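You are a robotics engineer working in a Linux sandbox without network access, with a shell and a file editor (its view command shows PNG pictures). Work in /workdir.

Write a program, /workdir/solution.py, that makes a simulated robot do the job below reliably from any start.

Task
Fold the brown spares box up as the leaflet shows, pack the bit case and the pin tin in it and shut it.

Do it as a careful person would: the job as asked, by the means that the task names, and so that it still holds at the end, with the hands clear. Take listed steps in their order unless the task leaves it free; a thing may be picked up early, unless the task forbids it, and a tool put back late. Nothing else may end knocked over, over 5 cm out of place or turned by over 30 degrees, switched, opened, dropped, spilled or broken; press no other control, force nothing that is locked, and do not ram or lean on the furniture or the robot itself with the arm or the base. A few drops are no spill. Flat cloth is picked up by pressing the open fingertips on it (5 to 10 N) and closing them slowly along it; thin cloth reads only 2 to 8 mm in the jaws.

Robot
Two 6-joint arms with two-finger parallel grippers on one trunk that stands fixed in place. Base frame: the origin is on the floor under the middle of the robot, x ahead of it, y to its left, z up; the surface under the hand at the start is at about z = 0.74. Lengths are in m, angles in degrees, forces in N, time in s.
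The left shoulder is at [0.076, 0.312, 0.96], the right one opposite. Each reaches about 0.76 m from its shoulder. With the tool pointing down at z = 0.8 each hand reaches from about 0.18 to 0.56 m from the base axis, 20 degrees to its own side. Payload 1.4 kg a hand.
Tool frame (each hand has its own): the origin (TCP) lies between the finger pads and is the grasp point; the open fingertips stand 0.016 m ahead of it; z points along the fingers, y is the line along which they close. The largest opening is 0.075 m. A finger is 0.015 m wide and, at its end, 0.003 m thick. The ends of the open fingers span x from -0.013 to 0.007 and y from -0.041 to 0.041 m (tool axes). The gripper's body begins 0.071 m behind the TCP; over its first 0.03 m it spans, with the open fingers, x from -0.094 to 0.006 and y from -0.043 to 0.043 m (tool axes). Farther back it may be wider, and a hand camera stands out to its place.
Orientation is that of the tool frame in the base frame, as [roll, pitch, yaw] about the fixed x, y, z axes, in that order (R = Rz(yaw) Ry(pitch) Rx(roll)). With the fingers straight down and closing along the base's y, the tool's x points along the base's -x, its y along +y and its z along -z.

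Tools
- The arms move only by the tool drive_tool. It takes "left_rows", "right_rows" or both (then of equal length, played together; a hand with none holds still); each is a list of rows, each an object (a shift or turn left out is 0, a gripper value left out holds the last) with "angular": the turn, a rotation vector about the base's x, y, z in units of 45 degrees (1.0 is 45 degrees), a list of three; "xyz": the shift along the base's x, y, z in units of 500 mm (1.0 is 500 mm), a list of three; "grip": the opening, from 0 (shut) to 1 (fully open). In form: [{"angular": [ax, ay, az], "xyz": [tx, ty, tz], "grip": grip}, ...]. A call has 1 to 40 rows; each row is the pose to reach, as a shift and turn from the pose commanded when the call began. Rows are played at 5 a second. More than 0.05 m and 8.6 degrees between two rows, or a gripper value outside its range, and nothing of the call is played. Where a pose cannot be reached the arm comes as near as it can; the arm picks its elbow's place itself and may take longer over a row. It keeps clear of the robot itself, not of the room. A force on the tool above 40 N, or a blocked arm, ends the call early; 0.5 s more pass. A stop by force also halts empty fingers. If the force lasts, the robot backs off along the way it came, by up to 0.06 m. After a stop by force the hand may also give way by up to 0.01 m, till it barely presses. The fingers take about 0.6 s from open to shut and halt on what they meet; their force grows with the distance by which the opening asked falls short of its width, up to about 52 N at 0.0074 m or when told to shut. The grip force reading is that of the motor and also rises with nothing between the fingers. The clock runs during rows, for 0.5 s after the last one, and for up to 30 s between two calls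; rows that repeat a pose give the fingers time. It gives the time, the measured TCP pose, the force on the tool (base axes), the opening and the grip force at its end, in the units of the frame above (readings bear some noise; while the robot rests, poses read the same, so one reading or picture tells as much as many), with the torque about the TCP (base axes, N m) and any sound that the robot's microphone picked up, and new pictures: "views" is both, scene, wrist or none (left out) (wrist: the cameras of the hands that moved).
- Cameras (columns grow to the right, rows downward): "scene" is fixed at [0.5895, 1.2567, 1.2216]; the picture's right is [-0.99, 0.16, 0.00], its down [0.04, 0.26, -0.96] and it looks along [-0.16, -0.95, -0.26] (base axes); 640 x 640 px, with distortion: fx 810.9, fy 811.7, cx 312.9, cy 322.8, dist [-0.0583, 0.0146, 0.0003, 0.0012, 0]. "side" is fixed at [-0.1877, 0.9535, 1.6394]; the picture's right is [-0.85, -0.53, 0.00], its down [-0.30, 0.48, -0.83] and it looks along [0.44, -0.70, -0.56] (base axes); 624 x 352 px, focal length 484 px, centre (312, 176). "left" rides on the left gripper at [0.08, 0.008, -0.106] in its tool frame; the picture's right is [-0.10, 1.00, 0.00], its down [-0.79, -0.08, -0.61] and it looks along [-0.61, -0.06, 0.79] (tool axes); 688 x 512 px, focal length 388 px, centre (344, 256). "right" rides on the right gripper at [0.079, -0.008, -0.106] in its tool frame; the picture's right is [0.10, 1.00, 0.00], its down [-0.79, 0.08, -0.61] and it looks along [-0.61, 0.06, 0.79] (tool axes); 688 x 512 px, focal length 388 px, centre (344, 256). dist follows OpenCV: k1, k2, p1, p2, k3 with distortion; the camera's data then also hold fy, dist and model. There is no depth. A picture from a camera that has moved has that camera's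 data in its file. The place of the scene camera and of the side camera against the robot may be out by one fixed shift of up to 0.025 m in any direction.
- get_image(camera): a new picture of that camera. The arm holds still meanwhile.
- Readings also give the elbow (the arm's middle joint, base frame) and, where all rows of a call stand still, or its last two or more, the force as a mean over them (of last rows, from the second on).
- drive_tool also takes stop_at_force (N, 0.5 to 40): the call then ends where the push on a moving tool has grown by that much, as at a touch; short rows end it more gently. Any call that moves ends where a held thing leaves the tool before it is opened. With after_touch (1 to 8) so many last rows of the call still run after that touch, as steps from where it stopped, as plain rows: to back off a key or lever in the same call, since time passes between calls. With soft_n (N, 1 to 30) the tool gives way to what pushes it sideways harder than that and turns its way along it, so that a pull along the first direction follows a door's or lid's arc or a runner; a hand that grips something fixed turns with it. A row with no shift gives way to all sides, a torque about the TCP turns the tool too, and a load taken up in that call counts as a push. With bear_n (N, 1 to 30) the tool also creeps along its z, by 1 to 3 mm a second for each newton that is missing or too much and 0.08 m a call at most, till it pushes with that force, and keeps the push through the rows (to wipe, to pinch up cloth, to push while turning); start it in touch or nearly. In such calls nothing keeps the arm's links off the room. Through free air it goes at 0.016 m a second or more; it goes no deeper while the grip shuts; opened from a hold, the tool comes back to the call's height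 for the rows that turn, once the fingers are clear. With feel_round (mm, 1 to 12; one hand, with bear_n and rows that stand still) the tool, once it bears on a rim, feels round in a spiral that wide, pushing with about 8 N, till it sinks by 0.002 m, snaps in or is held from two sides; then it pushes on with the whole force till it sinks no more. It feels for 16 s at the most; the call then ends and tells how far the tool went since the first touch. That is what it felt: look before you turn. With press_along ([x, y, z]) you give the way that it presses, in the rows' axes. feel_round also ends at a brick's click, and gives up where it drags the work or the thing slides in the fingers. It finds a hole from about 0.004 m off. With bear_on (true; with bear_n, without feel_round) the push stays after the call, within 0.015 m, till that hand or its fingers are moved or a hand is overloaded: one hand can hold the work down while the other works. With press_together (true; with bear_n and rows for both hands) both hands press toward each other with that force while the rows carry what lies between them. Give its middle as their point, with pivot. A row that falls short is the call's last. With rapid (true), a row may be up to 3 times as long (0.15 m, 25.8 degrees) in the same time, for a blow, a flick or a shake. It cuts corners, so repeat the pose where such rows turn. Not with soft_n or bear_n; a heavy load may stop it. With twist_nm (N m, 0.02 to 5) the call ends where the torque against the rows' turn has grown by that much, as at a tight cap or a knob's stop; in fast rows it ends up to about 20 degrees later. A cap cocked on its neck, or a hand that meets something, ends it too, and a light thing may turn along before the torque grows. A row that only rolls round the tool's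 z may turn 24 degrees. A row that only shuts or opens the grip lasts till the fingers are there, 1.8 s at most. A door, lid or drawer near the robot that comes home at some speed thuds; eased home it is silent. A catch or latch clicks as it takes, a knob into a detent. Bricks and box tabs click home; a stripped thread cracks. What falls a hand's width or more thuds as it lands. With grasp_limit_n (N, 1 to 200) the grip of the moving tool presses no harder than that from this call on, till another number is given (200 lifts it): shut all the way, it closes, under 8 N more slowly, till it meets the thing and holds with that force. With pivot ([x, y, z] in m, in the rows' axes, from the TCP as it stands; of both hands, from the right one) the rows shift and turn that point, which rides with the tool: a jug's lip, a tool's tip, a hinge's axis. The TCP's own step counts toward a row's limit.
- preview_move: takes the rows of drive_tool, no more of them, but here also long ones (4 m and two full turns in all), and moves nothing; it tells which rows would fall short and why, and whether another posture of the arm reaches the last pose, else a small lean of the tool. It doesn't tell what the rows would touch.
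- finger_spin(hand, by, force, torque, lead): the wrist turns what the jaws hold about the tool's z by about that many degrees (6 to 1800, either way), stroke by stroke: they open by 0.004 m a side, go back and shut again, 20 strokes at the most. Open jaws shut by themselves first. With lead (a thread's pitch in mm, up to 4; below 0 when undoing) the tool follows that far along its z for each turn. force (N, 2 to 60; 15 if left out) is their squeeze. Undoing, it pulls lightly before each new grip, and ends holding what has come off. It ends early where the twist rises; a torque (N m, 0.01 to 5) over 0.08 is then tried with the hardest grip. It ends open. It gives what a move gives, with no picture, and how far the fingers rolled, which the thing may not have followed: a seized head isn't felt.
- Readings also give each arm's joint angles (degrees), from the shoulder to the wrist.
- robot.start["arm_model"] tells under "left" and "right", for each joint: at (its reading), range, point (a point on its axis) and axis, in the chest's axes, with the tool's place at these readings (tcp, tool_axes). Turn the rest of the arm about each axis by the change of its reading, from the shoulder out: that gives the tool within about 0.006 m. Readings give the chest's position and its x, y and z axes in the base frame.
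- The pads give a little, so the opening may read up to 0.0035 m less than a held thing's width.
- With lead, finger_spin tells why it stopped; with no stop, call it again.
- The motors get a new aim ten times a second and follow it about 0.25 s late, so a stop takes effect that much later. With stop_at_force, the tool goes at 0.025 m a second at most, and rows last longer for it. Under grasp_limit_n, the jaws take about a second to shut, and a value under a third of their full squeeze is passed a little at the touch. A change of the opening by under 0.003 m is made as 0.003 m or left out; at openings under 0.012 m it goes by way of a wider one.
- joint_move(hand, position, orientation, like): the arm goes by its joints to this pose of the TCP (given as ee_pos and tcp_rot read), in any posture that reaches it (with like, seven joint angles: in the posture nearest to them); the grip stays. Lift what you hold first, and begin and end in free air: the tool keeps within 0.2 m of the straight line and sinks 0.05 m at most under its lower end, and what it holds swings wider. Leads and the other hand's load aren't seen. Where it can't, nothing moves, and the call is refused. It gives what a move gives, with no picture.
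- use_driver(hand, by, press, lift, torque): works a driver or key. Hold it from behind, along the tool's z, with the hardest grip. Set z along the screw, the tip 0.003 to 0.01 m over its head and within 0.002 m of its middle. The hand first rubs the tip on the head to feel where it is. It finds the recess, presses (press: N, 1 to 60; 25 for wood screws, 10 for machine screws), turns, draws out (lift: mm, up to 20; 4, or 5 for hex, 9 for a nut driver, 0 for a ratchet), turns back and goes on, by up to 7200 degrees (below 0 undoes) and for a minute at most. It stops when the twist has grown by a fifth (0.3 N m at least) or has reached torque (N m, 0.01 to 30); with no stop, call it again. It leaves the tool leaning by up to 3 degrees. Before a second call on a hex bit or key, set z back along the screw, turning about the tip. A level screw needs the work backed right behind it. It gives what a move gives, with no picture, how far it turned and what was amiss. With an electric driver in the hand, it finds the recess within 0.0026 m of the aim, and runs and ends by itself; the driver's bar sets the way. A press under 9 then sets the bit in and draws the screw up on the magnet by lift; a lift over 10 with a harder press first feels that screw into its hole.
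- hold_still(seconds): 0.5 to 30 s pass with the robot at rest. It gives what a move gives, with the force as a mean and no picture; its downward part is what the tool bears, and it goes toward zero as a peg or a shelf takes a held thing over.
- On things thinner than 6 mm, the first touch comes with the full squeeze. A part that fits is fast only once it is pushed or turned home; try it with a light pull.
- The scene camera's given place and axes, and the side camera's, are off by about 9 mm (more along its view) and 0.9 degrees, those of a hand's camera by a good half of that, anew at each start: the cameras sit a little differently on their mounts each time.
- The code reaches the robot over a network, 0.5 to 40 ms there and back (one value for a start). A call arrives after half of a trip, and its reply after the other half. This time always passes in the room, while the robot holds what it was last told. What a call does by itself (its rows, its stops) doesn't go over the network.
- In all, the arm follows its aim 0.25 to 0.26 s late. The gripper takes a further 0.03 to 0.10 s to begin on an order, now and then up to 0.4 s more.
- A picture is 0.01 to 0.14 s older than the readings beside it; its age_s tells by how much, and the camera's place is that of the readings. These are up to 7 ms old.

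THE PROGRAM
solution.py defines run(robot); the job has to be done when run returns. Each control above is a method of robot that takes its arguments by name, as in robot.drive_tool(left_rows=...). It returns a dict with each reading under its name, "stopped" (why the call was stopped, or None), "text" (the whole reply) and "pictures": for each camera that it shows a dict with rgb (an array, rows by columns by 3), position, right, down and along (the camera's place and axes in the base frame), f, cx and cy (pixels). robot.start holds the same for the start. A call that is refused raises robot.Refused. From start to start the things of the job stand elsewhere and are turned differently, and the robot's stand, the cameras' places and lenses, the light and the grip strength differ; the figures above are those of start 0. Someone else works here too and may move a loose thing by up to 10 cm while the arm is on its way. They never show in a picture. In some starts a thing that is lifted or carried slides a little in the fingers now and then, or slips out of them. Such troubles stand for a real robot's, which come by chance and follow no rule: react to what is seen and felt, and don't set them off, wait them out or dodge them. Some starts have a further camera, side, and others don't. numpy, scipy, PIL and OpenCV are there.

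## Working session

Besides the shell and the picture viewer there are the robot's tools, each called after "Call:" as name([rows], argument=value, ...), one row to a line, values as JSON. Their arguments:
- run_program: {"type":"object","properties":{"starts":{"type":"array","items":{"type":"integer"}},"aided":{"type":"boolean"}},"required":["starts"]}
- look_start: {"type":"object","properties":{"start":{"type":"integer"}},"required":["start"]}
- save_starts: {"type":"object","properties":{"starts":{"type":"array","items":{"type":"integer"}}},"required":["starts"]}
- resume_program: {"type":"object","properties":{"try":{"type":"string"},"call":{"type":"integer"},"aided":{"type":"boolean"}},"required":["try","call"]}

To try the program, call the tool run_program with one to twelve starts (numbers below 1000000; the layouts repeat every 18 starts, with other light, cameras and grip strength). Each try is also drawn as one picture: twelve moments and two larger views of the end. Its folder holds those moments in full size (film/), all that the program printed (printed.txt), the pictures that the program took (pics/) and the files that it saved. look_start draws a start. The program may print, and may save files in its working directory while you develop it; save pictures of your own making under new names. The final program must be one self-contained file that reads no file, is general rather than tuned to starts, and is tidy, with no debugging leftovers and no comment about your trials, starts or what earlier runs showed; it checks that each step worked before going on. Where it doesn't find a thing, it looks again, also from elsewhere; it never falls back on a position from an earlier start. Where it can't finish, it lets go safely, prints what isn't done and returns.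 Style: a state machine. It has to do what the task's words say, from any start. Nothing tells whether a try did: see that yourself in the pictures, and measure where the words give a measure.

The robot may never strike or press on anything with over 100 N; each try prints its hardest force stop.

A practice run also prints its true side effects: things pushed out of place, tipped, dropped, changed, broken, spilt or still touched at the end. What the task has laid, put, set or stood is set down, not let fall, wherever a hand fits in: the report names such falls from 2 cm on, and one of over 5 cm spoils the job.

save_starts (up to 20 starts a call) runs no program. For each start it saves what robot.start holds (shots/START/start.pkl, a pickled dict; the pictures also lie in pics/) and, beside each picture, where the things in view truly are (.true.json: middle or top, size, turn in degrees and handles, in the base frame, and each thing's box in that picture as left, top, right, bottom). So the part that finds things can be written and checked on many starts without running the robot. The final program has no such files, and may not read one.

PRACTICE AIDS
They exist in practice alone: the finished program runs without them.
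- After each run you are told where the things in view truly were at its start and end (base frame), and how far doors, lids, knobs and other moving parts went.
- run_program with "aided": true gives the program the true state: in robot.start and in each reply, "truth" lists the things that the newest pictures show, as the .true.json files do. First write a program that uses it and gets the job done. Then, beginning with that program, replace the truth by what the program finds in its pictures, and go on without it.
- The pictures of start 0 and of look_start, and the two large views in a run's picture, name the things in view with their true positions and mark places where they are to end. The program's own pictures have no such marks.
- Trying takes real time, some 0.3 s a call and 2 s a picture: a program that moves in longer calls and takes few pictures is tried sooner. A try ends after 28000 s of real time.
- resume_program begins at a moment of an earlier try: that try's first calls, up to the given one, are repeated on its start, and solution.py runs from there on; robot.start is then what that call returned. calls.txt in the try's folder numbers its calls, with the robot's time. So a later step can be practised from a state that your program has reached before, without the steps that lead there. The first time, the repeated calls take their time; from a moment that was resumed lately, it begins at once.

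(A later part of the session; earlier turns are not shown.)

```bash
cd /workdir; cat src/1_math.py src/2_arm.py
```

```text
"""Fold the spares box, pack the bit case and the pin tin in it and shut it.

The hand cameras are calibrated on the flat blank and then follow a hinged model
of the box. The job is a state machine: every state has a test on what was last
seen and felt, and the first state whose test fails is the one to run.
"""
import re
from collections import Counter
from contextlib import suppress
from dataclasses import dataclass, field, replace
from functools import partial
from itertools import islice, permutations, product
from typing import Callable

import cv2
import numpy as np
from scipy.ndimage import map_coordinates
from scipy.spatial import cKDTree
from scipy.spatial.transform import Rotation

MM = 1e-3
TABLE = 0.74
SIDES = {"left": 1, "right": -1}
OTHER = {"left": "right", "right": "left"}
X, Y, Z = np.eye(3)
DOWN = np.diag([-1.0, 1.0, -1.0])


class Trouble(Exception):
    """A step did not go as planned."""


# ---------------------------------------------------------------- geometry

def unit(v):
    v = np.asarray(v, float)
    return v / np.linalg.norm(v)


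def sin(degrees):
    return np.sin(np.radians(degrees))


def cos(degrees):
    return np.cos(np.radians(degrees))


def bearing(v):
    return np.degrees(np.arctan2(v[1], v[0]))


def wrap(degrees):
    return (degrees + 180) % 360 - 180


def expm(v):
    """Rotation matrix of a rotation vector."""
    return cv2.Rodrigues(np.array(v, float))[0]


def logm(r):
    return Rotation.from_matrix(r).as_rotvec()


def turn(axis, degrees):
    return expm(unit(axis) * np.radians(degrees))


def squared(m):
    u, _, v = np.linalg.svd(m)
    return u @ v


def pose(r=None, p=(0, 0, 0)):
    t = np.eye(4)
    if r is not None:
        t[:3, :3] = r
    t[:3, 3] = p
    return t


def inv(t):
    return pose(t[:3, :3].T, -t[:3, :3].T @ t[:3, 3])


def apply(t, points):
    return np.asarray(points, float) @ t[:3, :3].T + t[:3, 3]


def twist(x):
    return pose(expm(x[3:6]), x[:3])


def about(point, axis, degrees):
    """The motion that turns space about a line."""
    r = turn(axis, degrees)
    return pose(r, point - r @ point)


def blend(a, b, s):
    r = expm(s * logm(b[:3, :3] @ a[:3, :3].T)) @ a[:3, :3]
    return pose(r, a[:3, 3] + s * (b[:3, 3] - a[:3, 3]))


def gap(a, b):
    """Distance (m) and angle (degrees) between two poses."""
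    return (np.linalg.norm(a[:3, 3] - b[:3, 3]),
            np.degrees(np.linalg.norm(logm(a[:3, :3] @ b[:3, :3].T))))


def robust_fit(residuals, spread):
    """The parameters, expected within `spread` of zero, that make the residuals least; outliers count less."""
    x = np.zeros(len(spread))
    for step in range(6):
        misses = residuals(x)
        if step < 2:
            rates = np.array([(residuals(x + nudge) - misses) / 1e-5 for nudge in np.eye(len(x)) * 1e-5])
        weighted = rates / (1 + (step >= 2) * (misses / 3) ** 2)
        x = x - np.linalg.solve(weighted @ rates.T + np.diag(spread ** -2), weighted @ misses + x / spread ** 2)
    return x


def on_table(x, y, yaw=0.0):
    return pose(turn(Z, yaw), (x, y, TABLE))


def yaw_of(t):
    return bearing(t[:2, 0])


def hand(heading, lean=0.0, toward=None):
    """Tool orientation: fingers down, the camera looking along `heading`, then
    leant so that the tips point `lean` degrees to the bearing `toward`."""
    axis = np.cross(turn(Z, heading if toward is None else toward) @ X, Z)
    return turn(axis, lean) @ turn(Z, heading) @ DOWN


# ---------------------------------------------------------------- arms

JOINTS, ELBOW = [0, 1, 3, 4, 5, 6], 2
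JOINT_STIFFNESS = np.array([80.0, 80.0, 80.0, 10.0, 10.0, 10.0])  # N m / rad
JOINT_PLAY = 0.004                     # rad by which friction makes a joint trail
JOINT_SAG = np.array([0.0, 0.024, 0.03, 0.11, 0.13, 0.1])         # rad for each m of the hand's lever
HAND_WEIGHT = (-0.02, 0.0, -0.113)     # where the hand's weight acts, tool frame
WIDE = 75.0                            # the largest opening, mm
FULL_GRIP = 200                        # lifts the limit on the grip's force
TIP = np.array([-0.002, 0.0, 0.016])   # between the fingertips, tool frame
PLATFORM = (0.19, 0.855)               # the robot's deck lies behind this x and below this z


@dataclass(frozen=True)
class Way:
    """A waypoint: the true tool pose, the opening (mm), and the force (base axes)
    that the tool is to exert at `point` (tool frame)."""
    pose: np.ndarray
    opening: float = 0.0
    push: np.ndarray = field(default_factory=lambda: np.zeros(3))
    point: np.ndarray = field(default_factory=TIP.copy)

    def moved(self, motion):
        return replace(self, pose=motion @ self.pose)

    def up(self, mm):
        return self.moved(pose(p=Z * mm * MM))

    def back(self, mm):
        return replace(self, pose=self.pose @ pose(p=-Z * mm * MM))

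    def opened(self, mm):
        return replace(self, opening=mm)

    def pressing(self, newtons):
        return replace(self, push=-Z * newtons)

    def toward(self, other, s):
        return Way(blend(self.pose, other.pose, s), self.opening + s * (other.opening - self.opening),
                   self.push + s * (other.push - self.push), self.point + s * (other.point - self.point))

    def hull(self):
        """Points on the gripper's body, wrist, camera and fingers, base frame."""
        points = list(product(np.linspace(-94, 6, 7), np.linspace(-43, 43, 6), (-71, -101)))
        points += [(32 * cos(a), 32 * sin(a), z) for a in range(0, 360, 45) for z in (-120, -150, -180, -210)]
        points += product((65, 95), (-15, 15), (-121, -91))
        for back in np.linspace(0, 87, 8):
            thick = 3 + min(0.38 * back, 25)
            points += [(x, e * (self.opening / 2 + y), 16 - back) for e in (1, -1) for y in (0, thick)
                       for x in np.linspace(-8 - min(0.7 * back, 45), 5, 3)]
        return apply(self.pose, np.array(points) * MM)


def touch(frame, spot, rot, opening=0.0, push=(0, 0, 0), at=(0, 0, 0)):
    """The waypoint that brings the point `at` (mm from between the fingertips, tool axes)
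    to `spot` (mm). Spot, orientation and push are given in `frame`."""
    point = TIP + np.array(at) * MM
    return Way(frame @ pose(rot, np.array(spot) * MM - rot @ point), opening, frame[:3, :3] @ push, point)


def camera_pose(picture):
    axes = np.array([picture["right"], picture["down"], picture["along"]]).T
    return pose(squared(axes), picture["position"])


class Arm:
    """One arm: its kinematics, its calibration and what it was last told.
    `read` poses are those of the motors, `true` poses are calibrated."""

    def __init__(self, start, side):
        self.side, self.sign = side, SIDES[side]
        model, chest = start["arm_model"][side], np.array(start["chest position"])
        self.q0 = np.radians(np.array(model["at"])[JOINTS])
        self.limits = np.radians(np.array(model["range"])[JOINTS])
        self.points = np.array(model["point"])[JOINTS] + chest
        self.axes = np.array([unit(a) for a in np.array(model["axis"])[JOINTS]])
        self.tool0 = pose(squared(np.array(model["tool_axes"]).T), model["tcp"] + chest)
        self.calibrate(np.zeros(18))
        self.take(start)
        self.mount = inv(self.read) @ camera_pose(start["pictures"][side])
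        self.settle()

    def calibrate(self, errors):
        """Adopt the errors of the camera's mount, of the joints' zeros and of the arm's foot, six each."""
        self.mount_error, self.offsets = twist(errors[:6]), errors[6:12]
        self.foot_error = pose(p=self.points[0]) @ twist(errors[12:]) @ pose(p=-self.points[0])

    def take(self, reply):
        key = self.side + "_"
        rot = Rotation.from_euler("xyz", reply[key + "tcp_rot"], degrees=True)
        self.read = pose(rot.as_matrix(), reply[key + "ee_pos"])
        self.joints = list(reply[key + "joint angles"])
        self.q = np.radians(np.array(self.joints)[JOINTS])
        self.opening = reply[key + "grip_width"] / MM

    def settle(self):
        """Take the measured pose as the commanded one."""
        self.command, self.way, self.adrift = self.read, Way(self.tool, self.opening), False
        self.aim, self.lead = self.reach(self.way, self.q)[0], np.zeros(6)

    def chain(self, q):
        """Tool pose, joint axes and joint points for joint angles q."""
        r, p, axes, points = np.eye(3), np.zeros(3), [], []
        for axis, point, angle in zip(self.axes, self.points, q - self.q0):
            axes.append(r @ axis)
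            points.append(r @ point + p)
            step = expm(axis * angle)
            p = p + r @ (point - step @ point)
            r = r @ step
        return pose(r, p) @ self.tool0, np.array(axes), np.array(points)

    def fk(self, q):
        return self.chain(q)[0]

    def ik(self, target, q=None):
        """Joint angles for a pose and their margin to the limits (degrees; < 0: out of reach)."""
        if q is None:
            q = [-self.sign * np.radians(self.facing(target[:3, 3])), 0.6, 1.0, 1.0, 1.57, 0.0]
        q, weight = np.array(q, float), np.array([1, 1, 1, 0.2, 0.2, 0.2])
        for _ in range(25):
            t, axes, points = self.chain(q)
            error = np.r_[target[:3, 3] - t[:3, 3], logm(target[:3, :3] @ t[:3, :3].T)]
            if np.abs(error).max() < 2e-5:
                q[5] = np.radians(wrap(np.degrees(q[5])))
                read = q - self.offsets
                return q, np.degrees(min((read - self.limits[:, 0]).min(), (self.limits[:, 1] - read).min()))
            jac = np.vstack([np.cross(axes, t[:3, 3] - points).T, axes.T]) * weight[:, None]
            step = np.linalg.solve(jac.T @ jac + 1e-6 * np.eye(6), jac.T @ (error * weight))
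            q += step * min(1, 0.5 / np.abs(step).max())
        return q, -90.0

    def reach(self, way, q=None):
        """The true joint angles for a waypoint, and their margin."""
        return self.ik(inv(self.foot_error) @ way.pose, q)

    def torques(self, q, point, force):
        """The joint torques of a force (base axes) at a point of the tool."""
        t, axes, points = self.chain(q)
        return (np.cross(apply(t, point) - points, force) * axes).sum(1)

    def misreading(self, q):
        """By how much the true joint angles exceed the motors' readings."""
        return self.offsets + JOINT_SAG * self.torques(q, HAND_WEIGHT, -Z)

    def truly(self, q):
        """The true tool pose at the joint readings q."""
        return self.foot_error @ self.fk(q + self.misreading(q))

    def facing(self, point):
        """The bearing of a point from the arm's foot."""
        return bearing(point[:2] - self.points[0, :2])

    def read_joints(self, read):
        return self.ik(read, self.q)[0]

    @property
    def tool(self):
        return self.truly(self.read_joints(self.read))

    def eye(self, q):
        """The true camera pose at the joint readings q."""
        return self.truly(q) @ self.mount @ self.mount_error

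    def commands(self, ways):
        """The poses to command along these waypoints: the soft joints are led by
        their play and wound up by the torque that the push takes."""
        poses, aim, lead = [], self.aim, self.lead
        for way in ways:
            q, margin = self.reach(way, aim)
            if margin < -5:
                raise Trouble(f"the {self.side} hand cannot reach")
            lead, aim = np.clip(lead + 2 * (q - aim), -JOINT_PLAY, JOINT_PLAY), q
            wind_up = self.torques(q, way.point, way.push) / JOINT_STIFFNESS
            poses.append((self.fk(q - self.misreading(q - self.offsets) + lead + wind_up), way, aim, lead))
        return poses

    def row(self, command, opening):
        return {"xyz": list((command[:3, 3] - self.command[:3, 3]) / 0.5),
                "angular": list(np.degrees(logm(command[:3, :3] @ self.command[:3, :3].T)) / 45),
                "grip": float(np.clip(opening / WIDE, 0, 1))}


class Rig:
    """Both arms, moved along waypoints."""

    def __init__(self, robot):
        self.robot, self.clicks = robot, 0
        self.arms = {side: Arm(robot.start, side) for side in SIDES}

    def __getitem__(self, side):
        return self.arms[side]

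    def rows(self, paths, speed, spin):
        """Waypoints at 5 a second; hands pass their n-th waypoints together."""
        now, rows = {side: self[side].way for side in paths}, {side: [] for side in paths}
        for i in range(max(map(len, paths.values()))):
            then, seconds = {side: path[min(i, len(path) - 1)] for side, path in paths.items()}, 0.2
            for a, b in zip(now.values(), then.values()):
                distance, angle = gap(a.pose, b.pose)
                seconds = max(seconds, distance / speed, angle / spin, abs(a.opening - b.opening) / 125,
                              np.linalg.norm(a.push - b.push) / 12.5)
            count = int(np.ceil(seconds * 5 - 1e-6))
            for side in paths:
                rows[side] += [now[side].toward(then[side], (j + 1) / count) for j in range(count)]
            now = then
        return rows

    def play(self, paths, speed=0.1, spin=35, hold=0.2, carrying=False, **options):
        """Move along the paths (side -> waypoints) and rest for `hold` seconds."""
        todo = self.rows(paths, speed, spin)
        todo = {side: self[side].commands(ways + ways[-1:] * round(hold * 5)) for side, ways in todo.items()}
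        while count := min(40, *map(len, todo.values())):
            rows = {side + "_rows": [self[side].row(step[0], step[1].opening) for step in steps[:count]]
                    for side, steps in todo.items()}
            reply = self.call(self.robot.drive_tool, **rows, **options)
            lost = not carrying and re.search(r"row (\d+).*held thing left", reply["stopped"] or "")
            if reply["stopped"] and not lost:
                raise Trouble(reply["stopped"])
            self.note_shortfall(reply["text"])
            # Card also leaves the jaws by design, so the move goes on and its caller reads the opening.
            count = min(count, int(lost.group(1))) if lost else count
            for side, steps in todo.items():
                arm = self[side]
                arm.command, arm.way, arm.aim, arm.lead = steps[count - 1]
                if lost:
                    arm.command = arm.read
                del steps[:count]

    def note_shortfall(self, text):
        """Rows may fall a little short; the hand's command is then to be taken anew."""
        for side, report in re.findall(r"(left|right) hand out of reach(.*)", text):
            misses = np.array(re.findall(r"short by ([\d.]+) m and ([\d.]+)", report), float)
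            if not len(misses) or (misses > (0.008, 5)).any():
                raise Trouble(f"the {side} hand fell short")
            self[side].adrift = True

    def call(self, control, **arguments):
        try:
            reply = control(**arguments)
        except self.robot.Refused as refusal:
            raise Trouble(f"refused: {refusal}")
        for arm in self.arms.values():
            arm.take(reply)
        self.clicks += "click" in reply["text"]
        return reply

    def relax(self, *sides):
        """Command the hands to where they are, so that they don't push and their commands are known."""
        for side in sides:
            arm = self[side]
            read, angles = arm.read, Rotation.from_matrix(arm.read[:3, :3]).as_euler("xyz", degrees=True)
            self.call(self.robot.joint_move, hand=side, position=list(read[:3, 3]), orientation=list(angles),
                      like=arm.joints)
            arm.settle()
            arm.command = read

    def view(self, side):
        arm, picture = self[side], self.robot.get_image(camera=side)["pictures"][side]
        return View(picture, arm, arm.read_joints(camera_pose(picture) @ inv(arm.mount)))
```

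```bash
cd /workdir; cat src/3_box.py src/5_base.py
```

```text
# ---------------------------------------------------------------- the box
# Box frame: u toward the lid, v to the left, z up from the table; mm on the flat blank.

CARD = 3.0
FOLD, WALL, SIDE_FOLD, LID_FOLD, WING_FOLD, FLAP_FOLD = 61.5, 43.0, 91.5, 104.5, 87.0, 218.0
EAR_FOLD, INNER_FOLD = 58.2, -111.3


def mirrored(half):
    return half + [(u, -v) for u, v in half[::-1]]


def blank():
    """Panel name -> (parent, point on the crease, axis of the crease, outline); parents come first."""
    panels = {
        "base": (None, None, None, mirrored([(-FOLD, SIDE_FOLD), (FOLD, SIDE_FOLD)])),
        "front": ("base", (-FOLD, 0), Y, mirrored([(-104.6, 93.2), (-FOLD, 93.2)])),
        "top": ("front", (-104.6, 0), Y, mirrored([(INNER_FOLD, 89.0), (-104.6, 89.4)])),
        "inner": ("top", (INNER_FOLD, 0), Y, mirrored([(-152.4, 86.3), (INNER_FOLD, 89.0)])),
        "back": ("base", (FOLD, 0), -Y, mirrored([(FOLD, 91.8), (LID_FOLD, 91.8)])),
        "lid": ("back", (LID_FOLD, 0), -Y, mirrored([(LID_FOLD, 87.3), (FLAP_FOLD, 87.6)])),
        "flap": ("lid", (FLAP_FOLD, 0), -Y, mirrored([(FLAP_FOLD, 82.5), (253.1, 70.6)])),
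    }
    for side, e in SIDES.items():
        for name, parent, (u0, v0), axis, outline in (
                (" tab", "inner", (-152.4, 0), Y, [(-152.4, 33), (-155.4, 35), (-155.4, 66), (-152.4, 68)]),
                (" side", "base", (0, SIDE_FOLD), e * X,
                 [(-EAR_FOLD, SIDE_FOLD), (-EAR_FOLD, 135), (EAR_FOLD, 135), (EAR_FOLD, SIDE_FOLD)]),
                (" front ear", side + " side", (-EAR_FOLD, 0), Y,
                 [(-EAR_FOLD, 95.1), (-114, 95.1), (-114, 123), (-93.8, 133.1), (-EAR_FOLD, 133.1)]),
                (" back ear", side + " side", (EAR_FOLD, 0), -Y,
                 [(EAR_FOLD, 133), (89, 133), (108.9, 122.9), (108.9, 95), (EAR_FOLD, 95)]),
                (" wing", "lid", (0, WING_FOLD), e * X, [(110.6, 87), (112.6, 94.4), (118, 102.2), (129.4, 111.6),
                                                         (149.2, 122.3), (197.8, 122.3), (211.3, 87)])):
            panels[side + name] = (parent, (u0, e * v0), axis, [(u, e * v) for u, v in outline])
    return panels


def both_faces(points):
    return np.array([(u, v, z) for z in (0, CARD) for u, v in points]) * MM


def rim(outline, spacing=4.0):
    """Points along a panel's edges, on both its faces, and the edges' directions."""
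    points, directions = [], []
    for a, b in zip(np.array(outline), np.roll(outline, -1, 0)):
        length = np.linalg.norm(b - a)
        for s in np.linspace(3, length - 3, int(length / spacing)) if length > 7 else ():
            points.append(a + (b - a) * s / length)
            directions.append(np.r_[(b - a) / length, 0])
    return both_faces(points), np.array(directions * 2)


PANELS = blank()
CORNERS = {name: both_faces(panel[3]) for name, panel in PANELS.items()}
RIMS = {name: rim(panel[3]) for name, panel in PANELS.items()}


def lineage(name):
    """The creases between the base and a panel."""
    return [] if name == "base" else lineage(PANELS[name][0]) + [name]


def crease(name, angle):
    _, point, axis, _ = PANELS[name]
    return about(np.r_[point, CARD / 2] * MM, axis, angle)


@dataclass(frozen=True)
class Box:
    """Where the box stands and how far each crease is bent (degrees)."""
    pose: np.ndarray
    angles: dict = field(default_factory=lambda: dict.fromkeys(PANELS, 0.0))

    def __getitem__(self, name):
        return self.angles[name]

    def at(self, where):
        return replace(self, pose=where)

    def bent(self, angles):
        return replace(self, angles={**self.angles, **angles})

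    def local(self, name, angles=None):
        """The motion that takes a panel from the flat blank to its place, in the box frame."""
        angles, motion = {**self.angles, **(angles or {})}, np.eye(4)
        for link in lineage(name):
            motion = motion @ crease(link, angles[link])
        return motion

    def on(self, name, point, angles=None):
        """Where a point of the blank (mm) lies in the box frame, and its panel's inward normal."""
        motion = self.local(name, angles)
        return apply(motion, np.array(point) * MM) / MM, motion[:3, 2]

    def frames(self):
        frames = {"base": self.pose}
        for name, (parent, *_) in PANELS.items():
            if parent:
                frames[name] = frames[parent] @ crease(name, self[name]) if self[name] else frames[parent]
        return frames

    def solids(self):
        return [apply(frame, CORNERS[name]) for name, frame in self.frames().items()]

    def edges(self):
        """Points on all edges, the edges' directions and the names of their panels."""
        frames = self.frames()
        return (np.vstack([apply(frames[name], RIMS[name][0]) for name in PANELS]),
                np.vstack([RIMS[name][1] @ frames[name][:3, :3].T for name in PANELS]),
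                np.concatenate([[name] * len(RIMS[name][0]) for name in PANELS]))


def spring(angle, length=186.0):
    """The torque (N m) that bends a fresh crease of this length (mm) so far."""
    return 0.0046 * length / 186 * (min(angle, 15) + 0.35 * max(0, angle - 15))


# ---------------------------------------------------------------- keeping track

HEAD_ROOM = 1.01   # nothing on the table is higher than this
ARM_ERRORS = np.repeat((0.005, 0.007, 0.01, 0.035, 0.006, 0.005), 3)   # their usual sizes, as in Arm.calibrate


def parked(side):
    return Way(pose(hand(0, 15), (0.23, SIDES[side] * 0.33, 1.0)), WIDE)


def viewpoint(target, heading, out, height, roll=0.0):
    """The hand's waypoint for a picture of `target` from `out` short of it and `height` above it."""
    rot = hand(heading, bearing((height, out)) - 26) @ turn(Z, roll)
    eye = np.r_[target[:2], TABLE + height] - turn(Z, heading) @ X * out
    return Way(pose(rot, eye - rot @ (0.08, 0, -0.106)), WIDE)


def between(ways, spacing=0.025):
    """The waypoints with others put in between them."""
    dense = ways[:1]
    for a, b in zip(ways, ways[1:]):
        distance, angle = gap(a.pose, b.pose)
        count = int(max(distance / spacing, angle / 15)) + 1
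        dense += [a.toward(b, (i + 1) / count) for i in range(count)]
    return dense


class Bench:
    """The robot at its table: what it knows of the room, the box and the items, and how it finds out."""

    def __init__(self, robot):
        self.rig, self.box, self.items = Rig(robot), None, {}
        self.play = self.rig.play
        x, y = MAP_FROM[:, None, None] + np.indices(MAP_SHAPE) * CELL
        self.room = distance_to((x > 0.65) | (x > 0.29) & (y < -0.19))
        self.calibrated = False

    @property
    def latched(self):
        """Whether the front's tabs have been heard to click."""
        return self.rig.clicks > 0

    def obstacles(self, but=None):
        """Points on the box and on the items, except the one named."""
        points = [self.box.edges()[0]] if self.box else [np.zeros((1, 3))]
        for name, where in self.items.items():
            if name != but:
                grid = product(np.linspace(-0.5, 0.5, 8), np.linspace(-0.5, 0.5, 6), (0.5, 1))
                points.append(apply(where, np.array(list(grid)) * ITEMS[name] * MM))
        return cKDTree(np.vstack(points))

    def leeway(self, points):
        """How far the points keep from the deck and from the ground plan of what stands in the room (m)."""
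        x, _, z = points.T
        return min(np.maximum(x - PLATFORM[0], z - PLATFORM[1]).min() + 0.008, z.min() - TABLE + 0.01,
                   np.maximum(look_up(self.room, points), z - HEAD_ROOM).min())

    def fits(self, side, ways, avoid=None, leeway=0.008):
        """Whether the hand can follow these waypoints clear of the room and of the points to avoid."""
        q = None
        for way in between(ways):
            points = way.hull()
            if self.leeway(points) < leeway or avoid is not None and avoid.query(points)[0].min() < 0.007:
                return False
            q, margin = self.rig[side].reach(way, q)
            if margin < 3 or q[ELBOW] < np.radians(20):
                return False
        return True

    def risen(self, side, mm=0):
        """The hand's waypoint, free of any push, so much higher."""
        return self.rig[side].way.pressing(0).up(mm)

    def lift(self, *sides, by=70):
        self.play({side: [self.risen(side), self.risen(side, 10), self.risen(side, by)] for side in sides}, 0.12)

    def homeward(self, side, way, mm):
        return way.moved(pose(p=turn(Z, self.rig[side].facing(way.pose[:3, 3])) @ X * -mm * MM))

    def route(self, side, goal):
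        """Waypoints to the goal through free air: straight if that is clear, else over the top."""
        def overhead(way):
            foot, facing = self.rig[side].points[0, :2], self.rig[side].facing(way.pose[:3, 3])
            spot = foot + unit(way.pose[:2, 3] - foot) * min(np.linalg.norm(way.pose[:2, 3] - foot), 0.44)
            return Way(pose(hand(facing, 25), (*spot, 1.04)), way.opening)

        now, avoid = self.risen(side), self.obstacles()
        rise = max(0, min(TABLE + 0.15, goal.pose[2, 3]) - now.pose[2, 3]) / MM
        starts = (self.homeward(side, now.up(rise), mm) for mm in (0, 30, 60))
        start = next((way for way in starts if self.rig[side].reach(way)[1] > 0), now)
        leeway = min(0.012, self.leeway(start.hull()), self.leeway(goal.hull())) - 0.004
        for via in ([], [overhead(goal)], [overhead(start)]):
            if self.fits(side, between([start, *via, goal])[1:-1], avoid, leeway):
                return [start, *via, goal]
        return [start, overhead(start), overhead(goal), goal]

    def travel(self, ways):
        self.rig.relax(*(side for side in ways if self.rig[side].adrift))
        self.play({side: self.route(side, way) for side, way in ways.items()}, 0.2, hold=0.4)

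    def approach(self, ways):
        """Travel to waypoints over the box, and see that it has not been moved meanwhile."""
        self.travel(ways)
        view = self.rig.view(next(iter(ways)))
        inside = cv2.erode(view.silhouette(self.box.solids(), 1 / COARSE), np.ones((9, 9), np.uint8)) > 0
        if (view.votes[inside] < -0.5).sum() > 30 + 0.02 * inside.sum():
            raise Trouble("the box is not where it was")

    def haul(self, tracks, newtons):
        """Press fingertips on a thing and take it along their tracks. The soft arms trail, so they are led on."""
        paths = {side: [track[0], track[0].pressing(newtons)] for side, track in tracks.items()}
        for side, track in tracks.items():
            for a, b in zip(track, track[1:]):
                push = newtons * (0.55 * unit(b.pose[:3, 3] - a.pose[:3, 3]) - Z)
                paths[side] += [replace(a.toward(b, s), push=push) for s in (0.2, 1)]
        self.play({side: [track[0].up(12)] for side, track in tracks.items()}, 0.15)
        self.play(paths, 0.06)
        for _ in range(3):
            lags = {side: (path[-1].pose - self.rig[side].tool)[:3, 3] * (1, 1, 0) for side, path in paths.items()}
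            if max(map(np.linalg.norm, lags.values())) < 0.003:
                break
            self.play({side: [replace(self.rig[side].way, push=self.rig[side].way.push + np.clip(250 * lag, -2, 2))]
                       for side, lag in lags.items()})
        self.play({side: [path[-1].pressing(newtons), path[-1].pressing(0), path[-1].pressing(0).up(15)]
                   for side, path in paths.items()}, 0.06)

    def park(self, *sides):
        self.travel({side: parked(side) for side in sides})

    def survey(self):
        """Pictures of the whole table."""
        views = []
        for x, y in ((0.27, 0.30), (0.30, 0.13)):
            self.travel({side: Way(pose(hand(0, 8), (x, e * y, 1.04)), WIDE) for side, e in SIDES.items()})
            views += [self.rig.view(side) for side in SIDES]
        return views

    def blank_views(self, side, box):
        """Pictures of the flat blank from postures that between them move every joint,
        each with the blank's pose as it sees it."""
        arm, rng, sights = self.rig[side], np.random.default_rng(0), []
        for roll in (0, -40, -75, -100, -20, 35, 70, 100, 30):
            for _ in range(120):
                target = apply(box.pose, (rng.uniform(-0.02, 0.08), 0, 0))
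                rot = (turn(Z, arm.facing(target)) @ turn(Y, -rng.uniform(0, 32)) @ turn(X, rng.uniform(-25, 25))
                       @ turn(Z, arm.sign * roll * rng.uniform(0.8, 1)) @ DOWN)
                eye = target - rot @ (-0.38, 0, 0.92) * rng.uniform(0.21, 0.31)
                way = Way(pose(rot, eye - rot @ (0.08, 0, -0.106)), WIDE)
                x, y, z = way.pose[:3, 3]
                if z > TABLE + 0.07 and arm.sign * y > -0.12 and x > 0.22 and self.fits(side, [arm.way, way][::-1]):
                    self.play({side: [way]}, 0.2, hold=0.4)
                    view = self.rig.view(side)
                    found, borders, share = refine(match(box, [view])[0], [view], free=range(6),
                                                   reaches=(24, 14, 8, 5, 3, 3))
                    if borders > 100 and share > 0.85:
                        sights.append((view, inv(view.eye) @ found.pose))
                    break
        return sights

    def calibrate(self):
        """Find the blank, and the errors of the arms that make all pictures of it agree."""
        box = search(Box(np.eye(4)), self.survey())
        if box is None:
            raise Trouble("no blank in sight")
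        sights = []
        for side in ("right", "left"):
            self.park(OTHER[side])
            sights += self.blank_views(side, box)
        if min(sum(view.arm is self.rig[side] for view, _ in sights) for side in SIDES) < 5:
            raise Trouble("too few good pictures of the blank")

        def residuals(x):
            for arm, errors in zip(self.rig.arms.values(), x[3:].reshape(2, 18)):
                arm.calibrate(errors)
            self.box, misses = box.at(box.pose @ twist((x[0], x[1], 0, 0, 0, x[2]))), []
            for view, seen in sights:
                miss = seen @ inv(self.box.pose) @ view.arm.eye(view.q)
                turned = logm(miss[:3, :3])
                misses += [(miss[:3, 3] + np.cross(turned, (0, 0, 0.15))) / 0.0005, turned / np.radians(0.15)]
            return np.concatenate(misses)

        fit = robust_fit(residuals, np.r_[0.05, 0.05, 0.1, ARM_ERRORS, ARM_ERRORS])
        agreed = np.abs(residuals(fit)).mean() < 1.5
        residuals(fit * agreed)
        for arm in self.rig.arms.values():
            arm.way = replace(arm.way, pose=arm.truly(arm.read_joints(arm.command)))
        if not agreed:
            raise Trouble("the pictures of the blank disagree")
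        for view, _ in sights:
            view.eye = view.arm.eye(view.q)
        self.map_room([view for view, _ in sights] + self.survey())
        self.calibrated = True

    def map_room(self, views):
        """Note the items, and take as free only what shows bare table, the blank or an item."""
        for name in ITEMS:
            self.note_item(name, views)
        loose = self.box.solids() + [item_solid(name, where) for name, where in self.items.items()]
        free = np.any([view.mapped(view.table) for view in views], 0) | (distance_to(footprint(loose)) < 0.012)
        free[:round((0.28 - MAP_FROM[0]) / CELL)] = True
        self.room = distance_to(cv2.morphologyEx((~free).astype(np.uint8), cv2.MORPH_OPEN, np.ones((9, 9))) > 0)

    def note_item(self, name, views):
        """Note the item's pose from the picture that shows it best. Gives the misfit there (mm)."""
        found = [item for item in (find_item(name, view) for view in views) if item]
        where, misfit = min(found, key=lambda item: item[1], default=(None, np.inf))
        if misfit < 30:
            self.items[name] = where
        return misfit

    def lookouts(self, side):
        """The waypoints from which this hand can look at the box, the best first."""
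        e, target = SIDES[side], apply(self.box.pose, (0.015, 0, 0))
        ways = (viewpoint(target + Y * e * aside, -e * heading, out, height) for heading, out, height, aside in
                ((78, 0.215, 0.27, 0), (55, 0.2, 0.3, 0.04), (95, 0.2, 0.31, 0.03), (30, 0.15, 0.31, 0.07)))
        return (way for way in ways if self.fits(side, [way]))

    def look(self, expected=None, sides=SIDES):
        """Find the box again, and how far the creases are bent that were to come to the expected angles."""
        expected, views = expected or {}, []
        self.box = self.box.at(on_table(*self.box.pose[:2, 3], yaw_of(self.box.pose)))
        lookouts = {side: self.lookouts(side) for side in sides}
        for attempt in range(3):
            ways = {side: way for side in sides if (way := next(lookouts[side], None))}
            if ways:
                self.travel(ways)
                views += [self.rig.view(side) for side in ways]
            if attempt == 2 and len(sides) == 2:
                views += self.survey()
            guesses = [self.box.bent(expected), self.box] if expected else [self.box]
            if attempt:
                guesses += [found for guess in guesses if (found := search(guess, views))]
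            box, borders, share = fitted(guesses, views, expected)
            if borders > 60 * len(sides) and share > 0.7:
                self.box = box
                for name in ITEMS:
                    self.glimpse(name, views)
                return views
        raise Trouble("the box is not to be seen")

    def glimpse(self, name, views):
        """Note the item's pose if one of the pictures shows all of it."""
        known = dict(self.items)
        if self.note_item(name, views) > 8:
            self.items = known
```

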